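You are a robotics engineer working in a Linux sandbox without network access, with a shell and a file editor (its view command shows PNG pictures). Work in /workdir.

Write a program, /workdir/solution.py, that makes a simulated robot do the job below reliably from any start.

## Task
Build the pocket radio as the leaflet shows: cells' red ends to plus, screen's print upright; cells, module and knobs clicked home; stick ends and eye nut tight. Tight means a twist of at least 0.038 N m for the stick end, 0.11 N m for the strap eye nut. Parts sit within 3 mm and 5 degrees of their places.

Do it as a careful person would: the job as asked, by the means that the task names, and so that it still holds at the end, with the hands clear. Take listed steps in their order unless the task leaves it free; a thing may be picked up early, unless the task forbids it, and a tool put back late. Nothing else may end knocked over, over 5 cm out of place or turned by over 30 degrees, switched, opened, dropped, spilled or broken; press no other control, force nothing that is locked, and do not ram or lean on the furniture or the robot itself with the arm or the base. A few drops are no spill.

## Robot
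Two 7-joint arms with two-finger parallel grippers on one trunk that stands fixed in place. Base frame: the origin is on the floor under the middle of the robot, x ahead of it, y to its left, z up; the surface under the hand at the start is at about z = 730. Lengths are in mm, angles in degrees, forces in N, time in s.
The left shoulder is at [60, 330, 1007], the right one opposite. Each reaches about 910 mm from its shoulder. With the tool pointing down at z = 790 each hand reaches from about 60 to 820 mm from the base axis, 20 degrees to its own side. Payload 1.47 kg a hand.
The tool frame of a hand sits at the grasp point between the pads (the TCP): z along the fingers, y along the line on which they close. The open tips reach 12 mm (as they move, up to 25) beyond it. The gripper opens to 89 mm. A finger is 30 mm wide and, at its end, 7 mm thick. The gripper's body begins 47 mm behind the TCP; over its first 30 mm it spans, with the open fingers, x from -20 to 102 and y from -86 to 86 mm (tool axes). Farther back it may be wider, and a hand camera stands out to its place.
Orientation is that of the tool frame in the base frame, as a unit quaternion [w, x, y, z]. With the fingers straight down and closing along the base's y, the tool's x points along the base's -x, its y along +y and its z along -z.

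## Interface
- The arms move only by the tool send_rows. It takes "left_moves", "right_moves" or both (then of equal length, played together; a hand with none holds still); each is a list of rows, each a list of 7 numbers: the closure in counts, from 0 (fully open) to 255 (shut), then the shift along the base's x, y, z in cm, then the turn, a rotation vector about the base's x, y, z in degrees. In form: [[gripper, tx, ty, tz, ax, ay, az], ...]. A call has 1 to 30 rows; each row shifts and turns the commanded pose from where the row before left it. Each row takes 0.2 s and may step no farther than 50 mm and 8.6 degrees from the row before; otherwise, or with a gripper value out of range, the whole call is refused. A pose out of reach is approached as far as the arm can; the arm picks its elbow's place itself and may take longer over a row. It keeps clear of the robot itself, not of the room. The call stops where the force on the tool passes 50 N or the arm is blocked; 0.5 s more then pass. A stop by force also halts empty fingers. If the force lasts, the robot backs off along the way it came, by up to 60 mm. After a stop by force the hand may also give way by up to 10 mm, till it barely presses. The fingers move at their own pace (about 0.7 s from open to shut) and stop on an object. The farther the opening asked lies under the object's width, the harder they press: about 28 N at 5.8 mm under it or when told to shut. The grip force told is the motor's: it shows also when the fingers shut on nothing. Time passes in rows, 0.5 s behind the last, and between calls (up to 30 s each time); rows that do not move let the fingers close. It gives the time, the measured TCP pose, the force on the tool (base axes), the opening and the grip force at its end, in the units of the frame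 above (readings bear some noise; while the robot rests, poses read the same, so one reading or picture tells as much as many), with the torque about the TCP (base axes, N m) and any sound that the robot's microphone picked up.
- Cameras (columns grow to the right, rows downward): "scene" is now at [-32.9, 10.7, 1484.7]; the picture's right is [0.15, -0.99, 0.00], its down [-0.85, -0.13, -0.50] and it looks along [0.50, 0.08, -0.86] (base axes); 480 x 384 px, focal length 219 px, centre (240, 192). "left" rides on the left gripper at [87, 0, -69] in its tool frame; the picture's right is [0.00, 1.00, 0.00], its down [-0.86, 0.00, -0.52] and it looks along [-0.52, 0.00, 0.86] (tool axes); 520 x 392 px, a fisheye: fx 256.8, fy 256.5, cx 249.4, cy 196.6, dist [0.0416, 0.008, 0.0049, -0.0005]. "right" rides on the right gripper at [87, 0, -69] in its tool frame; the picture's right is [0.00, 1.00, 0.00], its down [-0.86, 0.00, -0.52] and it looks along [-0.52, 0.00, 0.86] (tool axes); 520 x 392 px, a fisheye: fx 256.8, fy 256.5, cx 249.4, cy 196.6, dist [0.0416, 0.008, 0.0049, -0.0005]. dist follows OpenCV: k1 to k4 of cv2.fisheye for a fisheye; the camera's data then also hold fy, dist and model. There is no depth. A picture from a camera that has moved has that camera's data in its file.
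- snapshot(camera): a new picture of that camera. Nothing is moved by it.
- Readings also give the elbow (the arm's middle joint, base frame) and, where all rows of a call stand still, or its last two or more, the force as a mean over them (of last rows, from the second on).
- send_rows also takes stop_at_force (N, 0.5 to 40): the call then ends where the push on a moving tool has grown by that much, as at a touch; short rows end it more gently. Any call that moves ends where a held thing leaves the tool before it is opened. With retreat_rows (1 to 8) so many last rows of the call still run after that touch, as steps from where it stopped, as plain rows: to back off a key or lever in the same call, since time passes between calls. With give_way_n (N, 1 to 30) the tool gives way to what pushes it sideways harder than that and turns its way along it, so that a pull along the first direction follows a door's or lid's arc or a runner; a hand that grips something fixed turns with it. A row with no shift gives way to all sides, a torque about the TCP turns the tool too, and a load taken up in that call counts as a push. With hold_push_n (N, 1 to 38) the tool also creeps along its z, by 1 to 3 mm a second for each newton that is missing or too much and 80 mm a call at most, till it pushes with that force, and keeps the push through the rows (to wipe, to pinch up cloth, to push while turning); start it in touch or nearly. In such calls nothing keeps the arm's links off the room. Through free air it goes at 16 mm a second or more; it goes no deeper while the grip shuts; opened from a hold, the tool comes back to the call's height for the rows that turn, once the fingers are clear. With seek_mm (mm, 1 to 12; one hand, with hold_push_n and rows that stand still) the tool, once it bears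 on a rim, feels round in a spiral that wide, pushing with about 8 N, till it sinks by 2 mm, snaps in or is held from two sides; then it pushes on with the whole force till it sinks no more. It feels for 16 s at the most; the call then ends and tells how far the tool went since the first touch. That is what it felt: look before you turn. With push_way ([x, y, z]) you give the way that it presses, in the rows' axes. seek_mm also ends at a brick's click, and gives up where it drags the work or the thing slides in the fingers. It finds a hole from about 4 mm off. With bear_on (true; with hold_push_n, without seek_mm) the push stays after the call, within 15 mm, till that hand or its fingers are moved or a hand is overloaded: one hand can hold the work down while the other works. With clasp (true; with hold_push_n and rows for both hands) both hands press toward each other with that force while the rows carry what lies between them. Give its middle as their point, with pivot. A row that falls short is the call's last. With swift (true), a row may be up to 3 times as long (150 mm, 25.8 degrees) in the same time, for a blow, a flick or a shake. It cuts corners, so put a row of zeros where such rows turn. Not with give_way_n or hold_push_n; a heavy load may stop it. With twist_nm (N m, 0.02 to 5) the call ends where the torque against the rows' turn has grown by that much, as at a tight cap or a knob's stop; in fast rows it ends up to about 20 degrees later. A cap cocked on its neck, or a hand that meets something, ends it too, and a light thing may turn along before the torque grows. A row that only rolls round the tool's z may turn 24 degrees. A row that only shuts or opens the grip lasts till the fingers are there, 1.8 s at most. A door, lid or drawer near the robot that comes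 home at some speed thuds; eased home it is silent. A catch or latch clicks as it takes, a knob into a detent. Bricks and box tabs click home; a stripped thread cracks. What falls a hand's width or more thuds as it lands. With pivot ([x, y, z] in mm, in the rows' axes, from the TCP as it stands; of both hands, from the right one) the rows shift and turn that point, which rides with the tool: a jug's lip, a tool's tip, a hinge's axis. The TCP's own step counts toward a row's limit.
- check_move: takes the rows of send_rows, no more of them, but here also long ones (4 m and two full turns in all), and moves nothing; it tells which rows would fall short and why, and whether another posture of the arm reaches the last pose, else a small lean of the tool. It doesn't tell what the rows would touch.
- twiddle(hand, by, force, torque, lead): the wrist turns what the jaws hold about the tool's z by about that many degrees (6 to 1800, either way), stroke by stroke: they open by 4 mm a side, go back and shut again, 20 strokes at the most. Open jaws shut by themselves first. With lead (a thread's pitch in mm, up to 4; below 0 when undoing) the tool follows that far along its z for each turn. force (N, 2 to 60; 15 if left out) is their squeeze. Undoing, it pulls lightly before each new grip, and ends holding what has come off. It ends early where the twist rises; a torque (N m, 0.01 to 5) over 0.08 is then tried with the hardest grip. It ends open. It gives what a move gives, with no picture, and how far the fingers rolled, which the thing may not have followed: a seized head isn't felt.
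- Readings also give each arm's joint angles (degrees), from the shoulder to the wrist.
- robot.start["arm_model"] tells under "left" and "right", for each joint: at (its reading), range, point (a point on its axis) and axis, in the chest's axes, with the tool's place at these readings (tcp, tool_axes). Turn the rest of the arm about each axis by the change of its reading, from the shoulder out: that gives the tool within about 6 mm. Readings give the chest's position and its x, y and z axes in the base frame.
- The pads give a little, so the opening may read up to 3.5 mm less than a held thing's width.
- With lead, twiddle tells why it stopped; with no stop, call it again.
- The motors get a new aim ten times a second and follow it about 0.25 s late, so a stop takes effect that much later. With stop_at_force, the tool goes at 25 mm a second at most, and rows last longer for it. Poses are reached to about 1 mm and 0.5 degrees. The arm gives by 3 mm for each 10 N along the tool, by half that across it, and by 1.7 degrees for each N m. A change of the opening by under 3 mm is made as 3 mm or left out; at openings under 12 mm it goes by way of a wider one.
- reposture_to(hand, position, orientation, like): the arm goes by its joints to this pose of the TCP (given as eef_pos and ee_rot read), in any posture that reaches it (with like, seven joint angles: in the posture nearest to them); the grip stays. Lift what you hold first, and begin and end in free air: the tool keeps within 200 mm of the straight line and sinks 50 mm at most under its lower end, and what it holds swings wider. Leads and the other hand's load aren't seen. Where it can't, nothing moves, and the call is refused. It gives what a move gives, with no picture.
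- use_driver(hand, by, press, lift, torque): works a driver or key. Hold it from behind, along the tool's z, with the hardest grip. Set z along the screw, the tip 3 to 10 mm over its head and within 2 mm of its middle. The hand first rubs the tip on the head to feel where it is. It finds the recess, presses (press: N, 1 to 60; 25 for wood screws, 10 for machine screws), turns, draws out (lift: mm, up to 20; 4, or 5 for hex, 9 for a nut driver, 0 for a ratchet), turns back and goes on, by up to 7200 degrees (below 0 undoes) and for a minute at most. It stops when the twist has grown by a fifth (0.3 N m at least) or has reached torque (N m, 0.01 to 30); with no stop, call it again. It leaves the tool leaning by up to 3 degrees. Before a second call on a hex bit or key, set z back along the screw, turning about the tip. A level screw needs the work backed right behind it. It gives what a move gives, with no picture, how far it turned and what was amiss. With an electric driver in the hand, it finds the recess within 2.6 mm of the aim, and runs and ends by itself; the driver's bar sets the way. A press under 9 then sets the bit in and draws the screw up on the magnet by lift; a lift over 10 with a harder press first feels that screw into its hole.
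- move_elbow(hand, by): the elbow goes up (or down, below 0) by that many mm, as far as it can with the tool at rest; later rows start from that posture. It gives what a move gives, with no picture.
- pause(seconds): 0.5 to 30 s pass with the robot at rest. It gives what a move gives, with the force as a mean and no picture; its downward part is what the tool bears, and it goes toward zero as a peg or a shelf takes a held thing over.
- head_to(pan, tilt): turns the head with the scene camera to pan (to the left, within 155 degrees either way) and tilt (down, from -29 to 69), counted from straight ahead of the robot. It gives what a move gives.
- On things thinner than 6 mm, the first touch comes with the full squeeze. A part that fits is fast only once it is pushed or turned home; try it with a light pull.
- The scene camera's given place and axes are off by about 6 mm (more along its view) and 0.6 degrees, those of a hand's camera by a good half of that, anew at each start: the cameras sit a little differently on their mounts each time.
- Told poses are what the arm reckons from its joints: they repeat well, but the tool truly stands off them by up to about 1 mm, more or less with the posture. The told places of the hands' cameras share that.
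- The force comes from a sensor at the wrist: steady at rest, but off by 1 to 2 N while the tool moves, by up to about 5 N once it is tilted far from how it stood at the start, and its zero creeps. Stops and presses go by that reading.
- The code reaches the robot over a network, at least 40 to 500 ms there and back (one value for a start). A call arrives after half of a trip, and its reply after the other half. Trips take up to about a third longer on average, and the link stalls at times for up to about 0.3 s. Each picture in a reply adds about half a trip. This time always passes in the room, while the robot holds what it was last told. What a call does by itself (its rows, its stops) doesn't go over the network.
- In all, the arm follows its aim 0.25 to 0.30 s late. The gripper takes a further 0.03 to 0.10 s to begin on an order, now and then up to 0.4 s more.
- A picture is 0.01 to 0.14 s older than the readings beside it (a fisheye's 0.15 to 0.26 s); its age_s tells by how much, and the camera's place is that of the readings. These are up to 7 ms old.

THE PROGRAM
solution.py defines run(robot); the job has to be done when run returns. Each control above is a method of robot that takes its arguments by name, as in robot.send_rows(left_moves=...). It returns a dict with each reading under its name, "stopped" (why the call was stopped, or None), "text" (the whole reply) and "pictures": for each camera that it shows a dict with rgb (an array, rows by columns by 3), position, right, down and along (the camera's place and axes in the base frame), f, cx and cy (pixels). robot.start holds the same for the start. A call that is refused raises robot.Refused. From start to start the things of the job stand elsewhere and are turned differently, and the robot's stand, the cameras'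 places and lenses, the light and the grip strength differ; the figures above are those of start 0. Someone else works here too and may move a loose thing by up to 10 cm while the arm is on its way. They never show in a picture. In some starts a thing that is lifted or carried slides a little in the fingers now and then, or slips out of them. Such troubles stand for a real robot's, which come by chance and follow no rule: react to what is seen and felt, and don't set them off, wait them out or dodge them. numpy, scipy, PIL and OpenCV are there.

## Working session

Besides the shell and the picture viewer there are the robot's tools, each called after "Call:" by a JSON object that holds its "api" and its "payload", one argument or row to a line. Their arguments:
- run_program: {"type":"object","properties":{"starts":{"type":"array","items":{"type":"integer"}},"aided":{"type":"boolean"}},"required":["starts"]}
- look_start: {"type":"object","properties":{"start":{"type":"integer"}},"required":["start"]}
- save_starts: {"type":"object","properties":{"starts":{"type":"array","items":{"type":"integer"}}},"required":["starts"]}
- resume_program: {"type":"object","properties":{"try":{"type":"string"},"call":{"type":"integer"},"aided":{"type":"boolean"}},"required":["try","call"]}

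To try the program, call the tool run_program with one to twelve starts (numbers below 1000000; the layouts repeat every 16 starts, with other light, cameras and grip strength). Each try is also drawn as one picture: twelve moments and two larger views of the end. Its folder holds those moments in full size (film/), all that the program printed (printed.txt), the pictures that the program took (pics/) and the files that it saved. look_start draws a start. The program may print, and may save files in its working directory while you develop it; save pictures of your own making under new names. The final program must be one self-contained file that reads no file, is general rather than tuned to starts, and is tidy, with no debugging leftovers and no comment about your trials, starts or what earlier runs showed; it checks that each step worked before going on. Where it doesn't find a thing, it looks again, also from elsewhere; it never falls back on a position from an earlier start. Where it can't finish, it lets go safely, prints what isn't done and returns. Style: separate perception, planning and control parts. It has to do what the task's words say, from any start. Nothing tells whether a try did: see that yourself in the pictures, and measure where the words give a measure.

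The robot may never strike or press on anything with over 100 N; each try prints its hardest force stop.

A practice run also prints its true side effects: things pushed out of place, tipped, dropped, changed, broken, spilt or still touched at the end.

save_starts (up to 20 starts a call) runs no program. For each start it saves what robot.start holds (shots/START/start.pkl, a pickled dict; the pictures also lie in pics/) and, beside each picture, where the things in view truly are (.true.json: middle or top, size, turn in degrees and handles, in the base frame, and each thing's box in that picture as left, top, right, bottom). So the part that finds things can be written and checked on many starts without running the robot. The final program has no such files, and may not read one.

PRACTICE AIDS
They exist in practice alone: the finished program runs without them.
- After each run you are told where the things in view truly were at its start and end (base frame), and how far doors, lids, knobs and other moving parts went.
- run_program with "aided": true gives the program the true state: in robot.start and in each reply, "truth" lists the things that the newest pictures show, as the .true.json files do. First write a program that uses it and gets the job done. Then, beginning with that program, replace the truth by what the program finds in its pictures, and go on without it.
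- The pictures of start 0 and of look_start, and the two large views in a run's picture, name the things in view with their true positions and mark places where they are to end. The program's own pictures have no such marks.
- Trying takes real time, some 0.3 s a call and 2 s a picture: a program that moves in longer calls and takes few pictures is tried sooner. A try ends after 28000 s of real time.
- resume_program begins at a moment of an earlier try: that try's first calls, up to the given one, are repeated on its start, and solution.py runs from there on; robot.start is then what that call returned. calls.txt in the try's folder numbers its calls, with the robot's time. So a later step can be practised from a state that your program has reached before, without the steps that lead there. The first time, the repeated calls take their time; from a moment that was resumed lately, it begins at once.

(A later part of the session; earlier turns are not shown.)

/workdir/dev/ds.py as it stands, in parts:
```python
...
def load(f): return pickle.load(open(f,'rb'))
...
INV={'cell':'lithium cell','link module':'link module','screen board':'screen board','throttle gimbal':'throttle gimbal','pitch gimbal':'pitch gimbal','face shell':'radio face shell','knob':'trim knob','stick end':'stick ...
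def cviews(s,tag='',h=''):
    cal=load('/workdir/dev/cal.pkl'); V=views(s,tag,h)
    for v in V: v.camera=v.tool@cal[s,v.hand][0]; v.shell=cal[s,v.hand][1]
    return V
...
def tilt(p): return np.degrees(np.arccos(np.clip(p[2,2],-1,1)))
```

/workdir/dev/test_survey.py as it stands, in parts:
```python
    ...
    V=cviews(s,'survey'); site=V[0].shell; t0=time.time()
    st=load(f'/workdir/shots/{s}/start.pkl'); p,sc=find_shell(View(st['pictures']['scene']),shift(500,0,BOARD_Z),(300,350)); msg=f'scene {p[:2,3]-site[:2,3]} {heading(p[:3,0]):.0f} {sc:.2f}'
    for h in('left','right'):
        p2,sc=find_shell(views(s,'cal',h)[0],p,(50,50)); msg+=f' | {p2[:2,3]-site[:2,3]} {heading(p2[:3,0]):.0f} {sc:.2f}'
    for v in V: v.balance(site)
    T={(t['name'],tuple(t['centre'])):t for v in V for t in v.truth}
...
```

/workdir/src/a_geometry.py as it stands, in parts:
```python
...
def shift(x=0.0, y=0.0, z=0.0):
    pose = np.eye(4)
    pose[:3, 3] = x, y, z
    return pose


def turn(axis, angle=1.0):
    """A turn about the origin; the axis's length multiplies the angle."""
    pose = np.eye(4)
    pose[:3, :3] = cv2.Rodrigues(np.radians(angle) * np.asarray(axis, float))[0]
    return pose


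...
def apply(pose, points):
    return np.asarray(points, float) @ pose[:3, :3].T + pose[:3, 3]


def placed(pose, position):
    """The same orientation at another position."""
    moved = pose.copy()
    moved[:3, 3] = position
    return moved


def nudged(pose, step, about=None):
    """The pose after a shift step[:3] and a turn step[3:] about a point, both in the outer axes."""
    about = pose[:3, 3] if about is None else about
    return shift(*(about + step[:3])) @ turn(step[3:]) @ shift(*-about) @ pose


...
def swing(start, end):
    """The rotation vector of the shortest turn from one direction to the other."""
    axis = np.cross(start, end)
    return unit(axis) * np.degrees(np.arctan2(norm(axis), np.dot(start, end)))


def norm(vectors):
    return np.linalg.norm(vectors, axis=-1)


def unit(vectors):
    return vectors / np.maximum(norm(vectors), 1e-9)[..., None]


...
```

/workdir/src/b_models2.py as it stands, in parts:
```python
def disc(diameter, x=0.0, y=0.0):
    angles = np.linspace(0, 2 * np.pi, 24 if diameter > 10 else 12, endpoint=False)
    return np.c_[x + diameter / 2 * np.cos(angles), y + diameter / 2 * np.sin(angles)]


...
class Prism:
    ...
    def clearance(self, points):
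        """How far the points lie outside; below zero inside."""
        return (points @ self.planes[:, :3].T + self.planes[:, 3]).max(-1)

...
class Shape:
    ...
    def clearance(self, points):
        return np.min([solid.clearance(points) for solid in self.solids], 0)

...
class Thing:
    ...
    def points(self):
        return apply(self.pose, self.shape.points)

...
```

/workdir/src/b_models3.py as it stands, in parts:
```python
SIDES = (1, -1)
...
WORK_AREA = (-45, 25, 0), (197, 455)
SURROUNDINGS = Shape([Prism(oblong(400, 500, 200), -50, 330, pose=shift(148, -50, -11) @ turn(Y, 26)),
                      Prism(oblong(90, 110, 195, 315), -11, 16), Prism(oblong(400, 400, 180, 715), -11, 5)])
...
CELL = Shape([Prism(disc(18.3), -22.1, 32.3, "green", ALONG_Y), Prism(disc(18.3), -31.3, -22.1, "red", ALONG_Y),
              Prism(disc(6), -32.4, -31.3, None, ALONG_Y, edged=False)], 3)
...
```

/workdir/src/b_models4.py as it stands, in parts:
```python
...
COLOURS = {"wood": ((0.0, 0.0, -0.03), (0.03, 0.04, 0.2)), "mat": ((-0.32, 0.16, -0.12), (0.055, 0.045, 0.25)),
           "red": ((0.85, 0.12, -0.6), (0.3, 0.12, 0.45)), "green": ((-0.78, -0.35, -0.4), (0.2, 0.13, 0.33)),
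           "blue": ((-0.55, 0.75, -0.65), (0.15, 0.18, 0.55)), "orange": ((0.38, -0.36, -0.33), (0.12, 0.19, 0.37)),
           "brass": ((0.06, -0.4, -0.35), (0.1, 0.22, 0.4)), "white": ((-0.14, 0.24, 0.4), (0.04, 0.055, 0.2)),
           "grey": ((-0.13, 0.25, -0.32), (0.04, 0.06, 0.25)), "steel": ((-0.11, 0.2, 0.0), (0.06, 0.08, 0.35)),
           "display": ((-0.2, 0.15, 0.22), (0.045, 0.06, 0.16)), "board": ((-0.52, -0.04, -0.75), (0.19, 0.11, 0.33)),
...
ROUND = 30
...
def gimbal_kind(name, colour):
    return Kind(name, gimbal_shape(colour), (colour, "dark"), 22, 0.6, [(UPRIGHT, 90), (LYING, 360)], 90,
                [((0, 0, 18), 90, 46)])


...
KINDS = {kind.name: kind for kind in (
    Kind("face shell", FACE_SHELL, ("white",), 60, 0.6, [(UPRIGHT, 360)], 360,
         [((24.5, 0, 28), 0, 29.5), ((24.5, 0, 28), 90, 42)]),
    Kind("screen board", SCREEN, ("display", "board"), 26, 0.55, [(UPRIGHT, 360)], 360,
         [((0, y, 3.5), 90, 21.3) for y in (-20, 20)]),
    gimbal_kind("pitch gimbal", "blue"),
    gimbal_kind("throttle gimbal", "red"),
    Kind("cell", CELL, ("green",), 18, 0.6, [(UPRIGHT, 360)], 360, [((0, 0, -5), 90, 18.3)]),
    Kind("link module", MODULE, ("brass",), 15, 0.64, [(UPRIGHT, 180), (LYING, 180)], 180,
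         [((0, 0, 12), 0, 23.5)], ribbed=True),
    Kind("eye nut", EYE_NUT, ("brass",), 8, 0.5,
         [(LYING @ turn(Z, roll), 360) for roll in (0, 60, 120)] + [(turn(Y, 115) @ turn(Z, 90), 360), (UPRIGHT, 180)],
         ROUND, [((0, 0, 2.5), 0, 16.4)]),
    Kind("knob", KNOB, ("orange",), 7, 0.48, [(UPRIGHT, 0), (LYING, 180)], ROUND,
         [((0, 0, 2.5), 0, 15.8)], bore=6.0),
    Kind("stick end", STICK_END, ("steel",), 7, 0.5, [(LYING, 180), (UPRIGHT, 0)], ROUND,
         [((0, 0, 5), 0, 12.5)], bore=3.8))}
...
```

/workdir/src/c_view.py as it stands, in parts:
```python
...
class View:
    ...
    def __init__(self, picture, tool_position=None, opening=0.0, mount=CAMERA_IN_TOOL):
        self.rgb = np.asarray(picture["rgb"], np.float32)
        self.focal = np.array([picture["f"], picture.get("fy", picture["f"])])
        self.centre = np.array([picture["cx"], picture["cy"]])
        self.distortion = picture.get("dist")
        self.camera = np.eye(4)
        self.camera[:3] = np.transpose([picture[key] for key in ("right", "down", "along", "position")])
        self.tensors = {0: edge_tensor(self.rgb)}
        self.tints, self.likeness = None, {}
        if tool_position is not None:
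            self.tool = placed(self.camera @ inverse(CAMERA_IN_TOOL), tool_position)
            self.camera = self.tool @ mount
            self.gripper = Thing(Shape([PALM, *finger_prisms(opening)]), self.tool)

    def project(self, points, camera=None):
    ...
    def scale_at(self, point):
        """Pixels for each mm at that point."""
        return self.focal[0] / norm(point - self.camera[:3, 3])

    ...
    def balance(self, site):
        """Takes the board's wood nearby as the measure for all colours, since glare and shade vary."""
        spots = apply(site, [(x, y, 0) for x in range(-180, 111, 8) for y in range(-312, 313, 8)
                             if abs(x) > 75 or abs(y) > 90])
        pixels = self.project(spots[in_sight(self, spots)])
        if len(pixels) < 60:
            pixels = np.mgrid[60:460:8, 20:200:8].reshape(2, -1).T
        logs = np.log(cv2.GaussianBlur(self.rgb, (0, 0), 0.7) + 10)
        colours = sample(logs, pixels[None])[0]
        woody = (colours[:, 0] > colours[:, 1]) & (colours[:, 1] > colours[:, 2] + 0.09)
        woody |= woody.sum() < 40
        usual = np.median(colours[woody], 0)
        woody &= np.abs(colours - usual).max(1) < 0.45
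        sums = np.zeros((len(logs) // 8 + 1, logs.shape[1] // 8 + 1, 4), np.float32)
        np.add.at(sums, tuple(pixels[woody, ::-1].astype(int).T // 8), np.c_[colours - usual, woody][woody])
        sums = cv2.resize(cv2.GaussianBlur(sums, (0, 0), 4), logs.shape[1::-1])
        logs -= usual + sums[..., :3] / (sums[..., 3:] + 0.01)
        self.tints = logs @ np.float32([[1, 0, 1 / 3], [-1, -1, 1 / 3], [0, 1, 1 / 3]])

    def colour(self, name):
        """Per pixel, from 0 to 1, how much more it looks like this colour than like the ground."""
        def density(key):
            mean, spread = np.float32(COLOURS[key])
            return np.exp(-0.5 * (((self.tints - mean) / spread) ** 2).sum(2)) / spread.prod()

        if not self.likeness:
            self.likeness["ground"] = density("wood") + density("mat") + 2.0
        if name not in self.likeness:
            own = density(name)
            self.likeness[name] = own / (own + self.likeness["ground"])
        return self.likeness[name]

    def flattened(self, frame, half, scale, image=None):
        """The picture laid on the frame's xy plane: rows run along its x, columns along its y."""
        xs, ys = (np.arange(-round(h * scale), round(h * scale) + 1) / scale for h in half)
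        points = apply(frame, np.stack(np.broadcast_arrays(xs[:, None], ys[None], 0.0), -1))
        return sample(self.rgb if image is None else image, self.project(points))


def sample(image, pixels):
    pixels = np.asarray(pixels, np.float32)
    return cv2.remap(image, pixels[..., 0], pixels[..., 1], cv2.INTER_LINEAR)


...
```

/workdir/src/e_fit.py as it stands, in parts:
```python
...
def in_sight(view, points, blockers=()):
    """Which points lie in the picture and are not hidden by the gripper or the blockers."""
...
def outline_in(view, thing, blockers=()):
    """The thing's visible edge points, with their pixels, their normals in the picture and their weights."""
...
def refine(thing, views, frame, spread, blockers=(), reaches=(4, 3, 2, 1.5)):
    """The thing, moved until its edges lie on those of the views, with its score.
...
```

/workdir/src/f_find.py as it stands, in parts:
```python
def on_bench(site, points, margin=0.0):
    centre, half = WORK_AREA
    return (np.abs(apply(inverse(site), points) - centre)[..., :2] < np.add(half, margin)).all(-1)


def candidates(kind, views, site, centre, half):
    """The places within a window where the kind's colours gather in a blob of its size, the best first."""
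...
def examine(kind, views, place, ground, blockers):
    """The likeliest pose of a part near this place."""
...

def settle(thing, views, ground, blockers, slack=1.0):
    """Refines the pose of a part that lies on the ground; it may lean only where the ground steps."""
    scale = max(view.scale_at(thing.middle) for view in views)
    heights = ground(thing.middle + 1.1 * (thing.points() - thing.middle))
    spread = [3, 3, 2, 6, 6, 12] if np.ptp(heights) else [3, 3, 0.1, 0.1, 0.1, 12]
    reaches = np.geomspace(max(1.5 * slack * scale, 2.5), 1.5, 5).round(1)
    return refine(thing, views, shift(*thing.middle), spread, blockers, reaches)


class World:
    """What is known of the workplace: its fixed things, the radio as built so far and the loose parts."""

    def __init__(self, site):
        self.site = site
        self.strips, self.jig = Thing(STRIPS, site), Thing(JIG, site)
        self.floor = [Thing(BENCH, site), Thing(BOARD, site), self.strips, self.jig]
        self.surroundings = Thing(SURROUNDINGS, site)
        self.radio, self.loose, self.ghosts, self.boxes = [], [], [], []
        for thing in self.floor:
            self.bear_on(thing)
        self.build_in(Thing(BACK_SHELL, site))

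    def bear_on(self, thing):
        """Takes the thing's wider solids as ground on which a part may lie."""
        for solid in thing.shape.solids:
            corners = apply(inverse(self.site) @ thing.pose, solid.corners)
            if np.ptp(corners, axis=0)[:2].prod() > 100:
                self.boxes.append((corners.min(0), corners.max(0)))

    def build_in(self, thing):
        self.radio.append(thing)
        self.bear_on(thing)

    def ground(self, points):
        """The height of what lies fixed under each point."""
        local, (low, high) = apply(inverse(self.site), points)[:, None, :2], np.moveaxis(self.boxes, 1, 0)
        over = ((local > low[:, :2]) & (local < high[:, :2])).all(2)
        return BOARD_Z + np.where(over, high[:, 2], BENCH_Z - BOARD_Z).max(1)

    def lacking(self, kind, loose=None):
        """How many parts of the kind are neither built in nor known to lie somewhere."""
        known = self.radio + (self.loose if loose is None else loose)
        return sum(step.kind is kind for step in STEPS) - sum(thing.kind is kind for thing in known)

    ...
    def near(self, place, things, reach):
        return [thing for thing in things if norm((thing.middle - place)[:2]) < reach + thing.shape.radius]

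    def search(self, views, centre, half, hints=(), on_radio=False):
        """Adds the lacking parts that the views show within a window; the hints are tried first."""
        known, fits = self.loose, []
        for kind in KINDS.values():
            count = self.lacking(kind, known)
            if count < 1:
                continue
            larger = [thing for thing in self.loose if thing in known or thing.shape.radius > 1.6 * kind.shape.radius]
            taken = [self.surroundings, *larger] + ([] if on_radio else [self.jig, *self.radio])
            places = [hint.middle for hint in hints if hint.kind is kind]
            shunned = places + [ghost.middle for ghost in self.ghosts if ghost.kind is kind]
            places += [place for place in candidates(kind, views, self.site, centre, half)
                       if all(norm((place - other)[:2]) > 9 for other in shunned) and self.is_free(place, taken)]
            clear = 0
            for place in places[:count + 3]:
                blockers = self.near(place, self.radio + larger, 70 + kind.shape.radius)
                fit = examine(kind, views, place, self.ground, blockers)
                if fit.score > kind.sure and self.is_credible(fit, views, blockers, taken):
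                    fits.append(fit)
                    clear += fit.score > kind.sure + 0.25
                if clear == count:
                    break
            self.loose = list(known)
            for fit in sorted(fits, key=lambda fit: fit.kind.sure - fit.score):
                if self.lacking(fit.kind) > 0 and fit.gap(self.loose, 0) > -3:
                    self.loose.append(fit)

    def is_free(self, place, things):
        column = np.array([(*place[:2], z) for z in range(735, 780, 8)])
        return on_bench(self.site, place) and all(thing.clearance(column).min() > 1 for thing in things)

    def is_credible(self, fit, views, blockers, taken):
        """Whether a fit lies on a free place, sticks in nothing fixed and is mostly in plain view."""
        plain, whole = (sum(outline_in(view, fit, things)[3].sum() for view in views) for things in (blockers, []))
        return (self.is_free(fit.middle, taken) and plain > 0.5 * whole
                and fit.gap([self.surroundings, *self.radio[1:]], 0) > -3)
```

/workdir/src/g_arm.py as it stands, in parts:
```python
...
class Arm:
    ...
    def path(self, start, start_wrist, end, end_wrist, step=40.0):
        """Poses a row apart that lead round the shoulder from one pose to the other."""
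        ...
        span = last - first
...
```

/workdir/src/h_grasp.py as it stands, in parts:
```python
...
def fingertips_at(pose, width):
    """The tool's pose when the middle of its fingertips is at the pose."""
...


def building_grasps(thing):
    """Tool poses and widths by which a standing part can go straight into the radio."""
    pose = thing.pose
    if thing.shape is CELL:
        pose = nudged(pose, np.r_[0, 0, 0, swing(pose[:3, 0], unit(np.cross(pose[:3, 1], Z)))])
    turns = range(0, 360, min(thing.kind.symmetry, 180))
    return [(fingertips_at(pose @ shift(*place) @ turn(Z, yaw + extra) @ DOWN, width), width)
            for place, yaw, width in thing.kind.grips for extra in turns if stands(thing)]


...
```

View /workdir/pics/f.png

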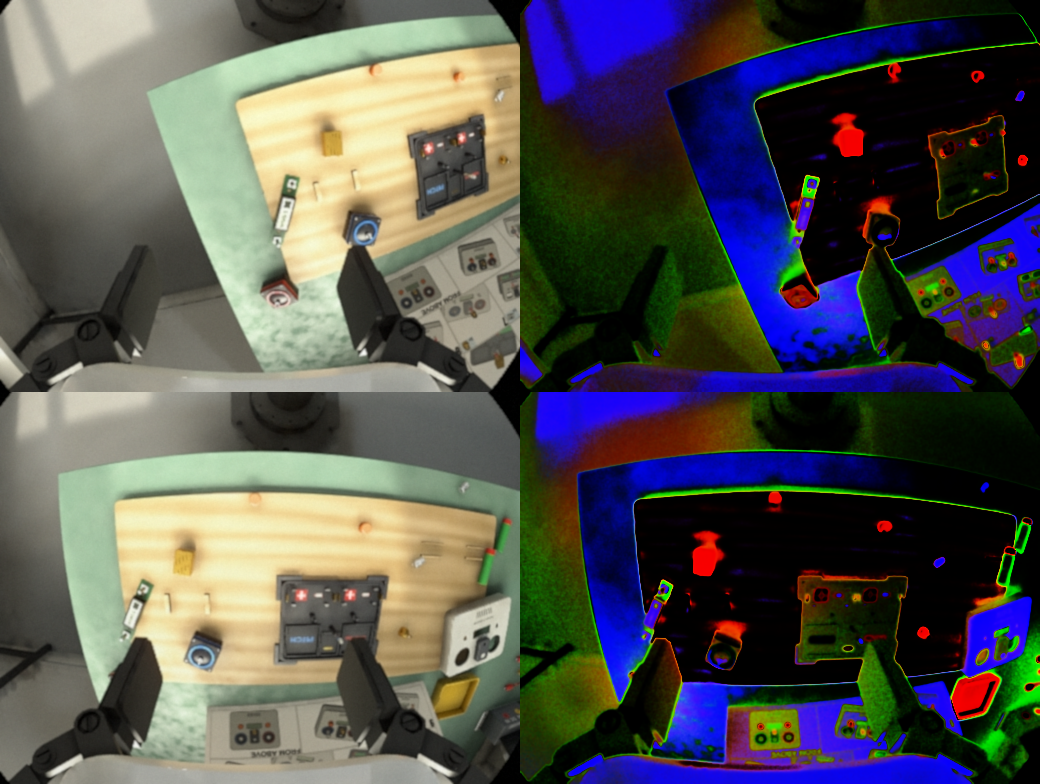

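```bash
cd /workdir && python3 - <<'E'
p='src/c_view.py'; s=open(p).read()
s=s.replace("""        self.tints = logs @ np.float32([[1, 0, 1 / 3], [-1, -1, 1 / 3], [0, 1, 1 / 3]])

    def colour(self, name):
        \"\"\"Per pixel, from 0 to 1, how much more it looks like this colour than like the ground.\"\"\"
        def density(key):
            mean, spread = np.float32(COLOURS[key])
            return np.exp(-0.5 * (((self.tints - mean) / spread) ** 2).sum(2)) / spread.prod()

        if not self.likeness:
            self.likeness["ground"] = density("wood") + density("mat") + 2.0
        if name not in self.likeness:
            own = density(name)
            self.likeness[name] = own / (own + self.likeness["ground"])
        return self.likeness[name]
""","""        self.tints = logs @ np.float32([[1, 0, 1 / 3], [-1, -1, 1 / 3], [0, 1, 1 / 3]])
        self.ground = self.density(*COLOURS["wood"]) + self.density(*COLOURS["mat"]) + 2.0
        for line in MAT_LINES:
            spots = apply(site, np.linspace(*line, 40))
            spots = spots[in_sight(self, spots)]
            if len(spots) > 8:
                mat = np.median(sample(self.tints, self.project(spots)[None])[0], 0)
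                if mat[0] < -0.18 and mat[2] > -0.6:
                    self.ground += 0.4 * self.density(mat, COLOURS["mat"][1])

    def density(self, mean, spread):
        mean, spread = np.float32([mean, spread])
        return np.exp(-0.5 * (((self.tints - mean) / spread) ** 2).sum(2)) / spread.prod()

    def colour(self, name):
        \"\"\"Per pixel, from 0 to 1, how much more it looks like this colour than like the ground.\"\"\"
        if name not in self.likeness:
            own = self.density(*COLOURS[name])
            self.likeness[name] = own / (own + self.ground)
        return self.likeness[name]
""").replace("self.tints, self.likeness = None, {}","self.tints, self.ground, self.likeness = None, None, {}")
open(p,'w').write(s)
p='src/b_models3.py'; s=open(p).read()
s=s.replace("SURROUNDINGS =","""MAT_LINES = [((-205, 0, -11), (-205, 330 * side, -11)) for side in SIDES] + [
    ((-200, 350 * side, -11), (120, 350 * side, -11)) for side in SIDES]
SURROUNDINGS =""")
open(p,'w').write(s)

p='src/f_find.py'; s=open(p).read()
a=s.index("def settle("); b=s.index("class World")
s=s[:a]+'''def settle(thing, views, ground, blockers, slack=1.0):
    """Refines the pose of a part that lies on the ground; it may lean only where the ground steps."""
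    scale = max(view.scale_at(thing.middle) for view in views)
    heights = ground(thing.middle + 1.1 * (thing.points() - thing.middle))
    spread = [3, 3, 2, 6, 6, 12] if np.ptp(heights) else [3, 3, 0.1, 0.1, 0.1, 12]
    reaches = np.geomspace(max(1.5 * slack * scale, 2.5), 1.5, 5).round(1)
    thing = refine(thing, views, shift(*thing.middle), spread, blockers, reaches)
    if thing.shape is CELL:
        across, along = thing.pose[:3, :2].T
        thing = thing.at(nudged(thing.pose, np.r_[0, 0, 0, swing(across, unit(np.cross(along, Z)))]))
    return thing


def clutter(thing, views):
    """From 0 to 1, how far the picture around a part shows the part's own colour instead of the ground."""
    values = [np.ones(1)]
    for view in views:
        hull = cv2.convexHull(view.project(thing.points()).astype(np.float32))
        outside = np.ones(view.rgb.shape[:2], np.uint8)
        cv2.fillConvexPoly(outside, np.round(16 * hull).astype(np.int32), 0, cv2.LINE_8, 4)
        distance = cv2.distanceTransform(outside, cv2.DIST_L2, 3)
        ring = (distance > 1.5) & (distance < 1.5 + 4 * view.scale_at(thing.middle))
        values.append((view.colour(thing.kind.colours[0])[ring] + 2 / view.ground[ring]) / 2)
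    return np.concatenate(values).mean()


def best_views(views, place, blockers):
    """Up to three views that show a place best."""
    around = np.r_[place[None], place + np.c_[disc(10), np.full(12, 4)]]
    merits = [in_sight(view, around, blockers).mean() ** 2 * view.scale_at(place) for view in views]
    return [views[i] for i in np.argsort(merits)[::-1][:3] if merits[i] > 0.15 * max(merits)]


'''+s[b:]
a=s.index("    def search(");
s=s[:a]+'''    def search(self, views, centre, half, hints=(), on_radio=False):
        """Adds the lacking parts that the views show within a window; the hints are tried first.

        A small part is tried as each of the small kinds, so that the best explanation wins.
        """
        known, fits = self.loose, []
        for kind in KINDS.values():
            count = max(self.lacking(kind, known), kind.symmetry == ROUND and self.lacking(kind, []) > 0)
            larger = [thing for thing in self.loose if thing in known or thing.shape.radius > 1.6 * kind.shape.radius]
            taken = [self.surroundings, *larger] + ([] if on_radio else [self.jig, *self.radio])
            for place in self.places(kind, views, centre, half, hints, taken)[:count + 4] if count > 0 else ():
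                fit = self.try_place(kind, views, place, self.radio + larger, taken)
                if fit and fit.score > kind.sure:
                    fits.append(fit)
                    count -= fit.score > kind.sure + 0.25
                if count == 0:
                    break
            self.loose = []
            for fit in sorted(known + fits, key=lambda fit: fit.kind.sure - fit.score):
                if self.lacking(fit.kind) > 0 and (fit in known or fit.gap(self.loose, 0) > -3):
                    self.loose.append(fit)

    def places(self, kind, views, centre, half, hints, taken):
        """Where a part of the kind may lie, the likeliest place first."""
        hinted = [hint.middle for hint in hints if hint.kind is kind]
        shunned = hinted + [ghost.middle for ghost in self.ghosts if ghost.kind is kind]
        return hinted + [place for place in candidates(kind, views, self.site, centre, half)
                         if all(norm((place - other)[:2]) > 9 for other in shunned) and self.is_free(place, taken)]

    def try_place(self, kind, views, place, things, taken):
        """The part near a place if it lies free there, sticks in nothing fixed and is mostly in plain view."""
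        blockers = self.near(place, things, 70 + kind.shape.radius)
        views = best_views(views, placed(shift(), place)[:3, 3], blockers)
        if not views:
            return None
        fit = examine(kind, views, place, self.ground, blockers)
        if self.is_free(fit.middle, self.radio):
            fit.score -= 0.6 * clutter(fit, views)
        plain, whole = (sum(outline_in(view, fit, hiding)[3].sum() for view in views) for hiding in (blockers, []))
        free = self.is_free(fit.middle, taken) and fit.gap([self.surroundings, *self.radio[1:]], 0) > -3
        return fit if free and plain > 0.5 * whole else None

    def is_free(self, place, things):
        column = np.array([(*place[:2], z) for z in range(735, 780, 8)])
        return on_bench(self.site, place) and all(thing.clearance(column).min() > 1 for thing in things)
'''
s=s.replace("best_views(views, placed(shift(), place)[:3, 3], blockers)","best_views(views, place, blockers)")
open(p,'w').write(s)
p='src/h_grasp.py'; s=open(p).read()
s=s.replace("""    pose = thing.pose
    if thing.shape is CELL:
        pose = nudged(pose, np.r_[0, 0, 0, swing(pose[:3, 0], unit(np.cross(pose[:3, 1], Z)))])
    turns""","    turns").replace("fingertips_at(pose @ shift(*place) @ turn(Z, yaw + extra)","fingertips_at(thing.pose @ shift(*place) @ turn(Z, yaw + extra)")
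open(p,'w').write(s)
p='src/b_models4.py'; s=open(p).read()
s=s.replace('(colour, "dark"), 22, 0.6,','(colour, "dark"), 22, 0.45,').replace('("white",), 60, 0.6,','("white",), 60, 0.45,').replace('"board"), 26, 0.55','"board"), 26, 0.42').replace('("green",), 18, 0.6,','("green",), 18, 0.45,').replace('("brass",), 15, 0.64','("brass",), 15, 0.42').replace('("brass",), 8, 0.5,','("brass",), 8, 0.47,').replace('("orange",), 7, 0.48','("orange",), 7, 0.42').replace('("steel",), 7, 0.5,','("steel",), 7, 0.47,')
open(p,'w').write(s)
s=open('dev/test_survey.py').read()
a=s.index("    st=load(f'/workdir/shots"); b=s.index("    for v in V: v.balance")
s=s[:a]+s[b:]
s=s.replace("msg,[k","' '.join('%s%.2f'%(t.kind.name[:2],t.score) for t in sorted(W.loose,key=lambda t:t.kind.name)).replace('0.','.'),[k")
open('dev/test_survey.py','w').write(s)
E
export OMP_NUM_THREADS=1; (timeout 550 python3 dev/test_survey.py 0 > /tmp/p0.txt 2>&1 ) & timeout 550 python3 dev/test_survey.py 1 >/tmp/p1.txt 2>&1; wait; cat /tmp/p0.txt /tmp/p1.txt | cut -c1-200
```

```text
0 t 10 ce.88 ce.80 ey.67 fa.90 kn.89 kn.88 li.71 pi.82 sc.74 st.67 th.80 ['stick end']
2 t 11 ce.87 ce.86 ey.56 fa.90 kn.92 kn.91 li.78 pi.87 sc.83 st.70 st.64 th.71 []
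4 t 14 ce.90 ce.84 ey.62 fa.94 kn.92 kn.92 li.81 pi.88 sc.63 st.77 st.74 th.79 []
6 t 10 ce.86 ce.85 ey.67 fa.82 kn.90 kn.85 li.85 pi.76 sc.83 st.68 st.63 th.75 []
8 t 12 ce.86 ce.86 fa.89 kn.88 kn.86 li.74 pi.83 sc.78 st.67 st.59 th.67 ['eye nut']
10 t 11 ce.90 ce.88 ey.60 fa.92 kn.91 kn.87 li.75 pi.85 sc.83 st.79 st.73 th.76 []
12 t 11 ce.89 ce.83 ey.69 fa.93 kn.91 kn.84 li.84 pi.87 sc.78 st.78 st.71 th.83 []
14 stick end sc 0.51 e 435 [ -30. -292.    6.]
14 t 18 ce.84 ce.84 ey.63 fa.79 kn.52 kn.52 li.64 pi.72 st.64 st.51 th.61 ['screen board']
1 t 10 ce.83 ce.82 ey.65 fa.89 kn.91 kn.90 li.79 pi.86 sc.81 st.76 st.56 th.82 []
3 t 10 ce.86 ce.76 ey.70 fa.93 kn.91 kn.89 li.75 pi.85 sc.79 st.77 st.64 th.79 []
5 t 11 ce.87 ce.85 fa.86 kn.72 kn.66 li.74 pi.83 sc.81 st.70 st.56 th.74 ['eye nut']
7 t 12 ce.89 ce.87 ey.63 fa.85 kn.90 kn.86 li.81 pi.85 sc.75 st.76 st.62 th.77 []
9 t 12 ce.75 ce.73 ey.57 fa.81 kn.73 kn.70 li.70 pi.69 sc.75 st.61 st.58 th.66 []
11 t 10 ce.86 ce.85 ey.71 fa.88 kn.88 kn.74 li.78 pi.83 sc.76 st.76 st.75 th.80 []
13 t 11 ce.90 ce.81 ey.58 fa.83 kn.91 kn.87 li.83 pi.84 sc.70 st.73 st.71 th.83 []
15 t 13 ce.83 ce.79 ey.59 fa.85 kn.85 kn.82 li.76 pi.82 sc.60 st.65 st.64 th.82 []
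```

```bash
cd /workdir && cat > /tmp/t.py <<'E'
import sys; sys.path.insert(0,'/workdir/dev')
from ds import *
for s,k in((14,'screen board'),(8,'eye nut'),(5,'eye nut'),(0,'stick end')):
    V=cviews(s,'survey'); site=V[0].shell
    for v in V: v.balance(site)
    T={tuple(t['centre']) for v in V for t in v.truth if t['name']==INV[k]}; W=World(site); K=KINDS[k]
    C=W.places(K,V,apply(site,WORK_AREA[0]),WORK_AREA[1],(),[W.surroundings,W.jig,*W.radio])
    for c in T:
        c=np.array(c); d=[norm((p-c)[:2]) for p in C]; print(s,k,c-site[:3,3],'rank',np.argmin(d),min(d).round(),len(C))
        for p in (C[np.argmin(d)],c):
            f=W.try_place(K,V,p,W.radio,[]); print('   ',f and (round(f.score,2),f.middle-c,round(tilt(f.pose))))
E
python3 /tmp/t.py
```

```text
14 screen board [ -16.02 -299.47   13.  ] rank 10 3.0 12
    (np.float64(0.62), array([ 0.75,  0.68, -2.61]), 1)
    (np.float64(0.62), array([ 0.73,  0.67, -2.54]), 0)
8 eye nut [ -48.07 -197.95    8.  ] rank 3 5.0 76
    (np.float64(0.44), array([ 3.76, -5.31,  3.91]), 0)
    (np.float64(0.47), array([ 5.87, -5.31,  3.91]), 0)
5 eye nut [-193.79  277.38   -4.  ] rank 11 7.0 66
    (np.float64(0.56), array([ 1.59, -2.65,  1.97]), 92)
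    (np.float64(0.56), array([ 1.18, -2.63,  1.21]), 90)
0 stick end [-123.99  359.79   -5.  ] rank 14 3.0 86
    (np.float64(0.49), array([1.1 , 3.21, 0.25]), 90)
    (np.float64(0.5), array([1.28, 3.18, 0.25]), 90)
0 stick end [-169.99   -9.21    6.  ] rank 0 1.0 86
    (np.float64(0.67), array([0.95, 0.78, 0.26]), 90)
    (np.float64(0.67), array([0.94, 0.79, 0.26]), 90)
```

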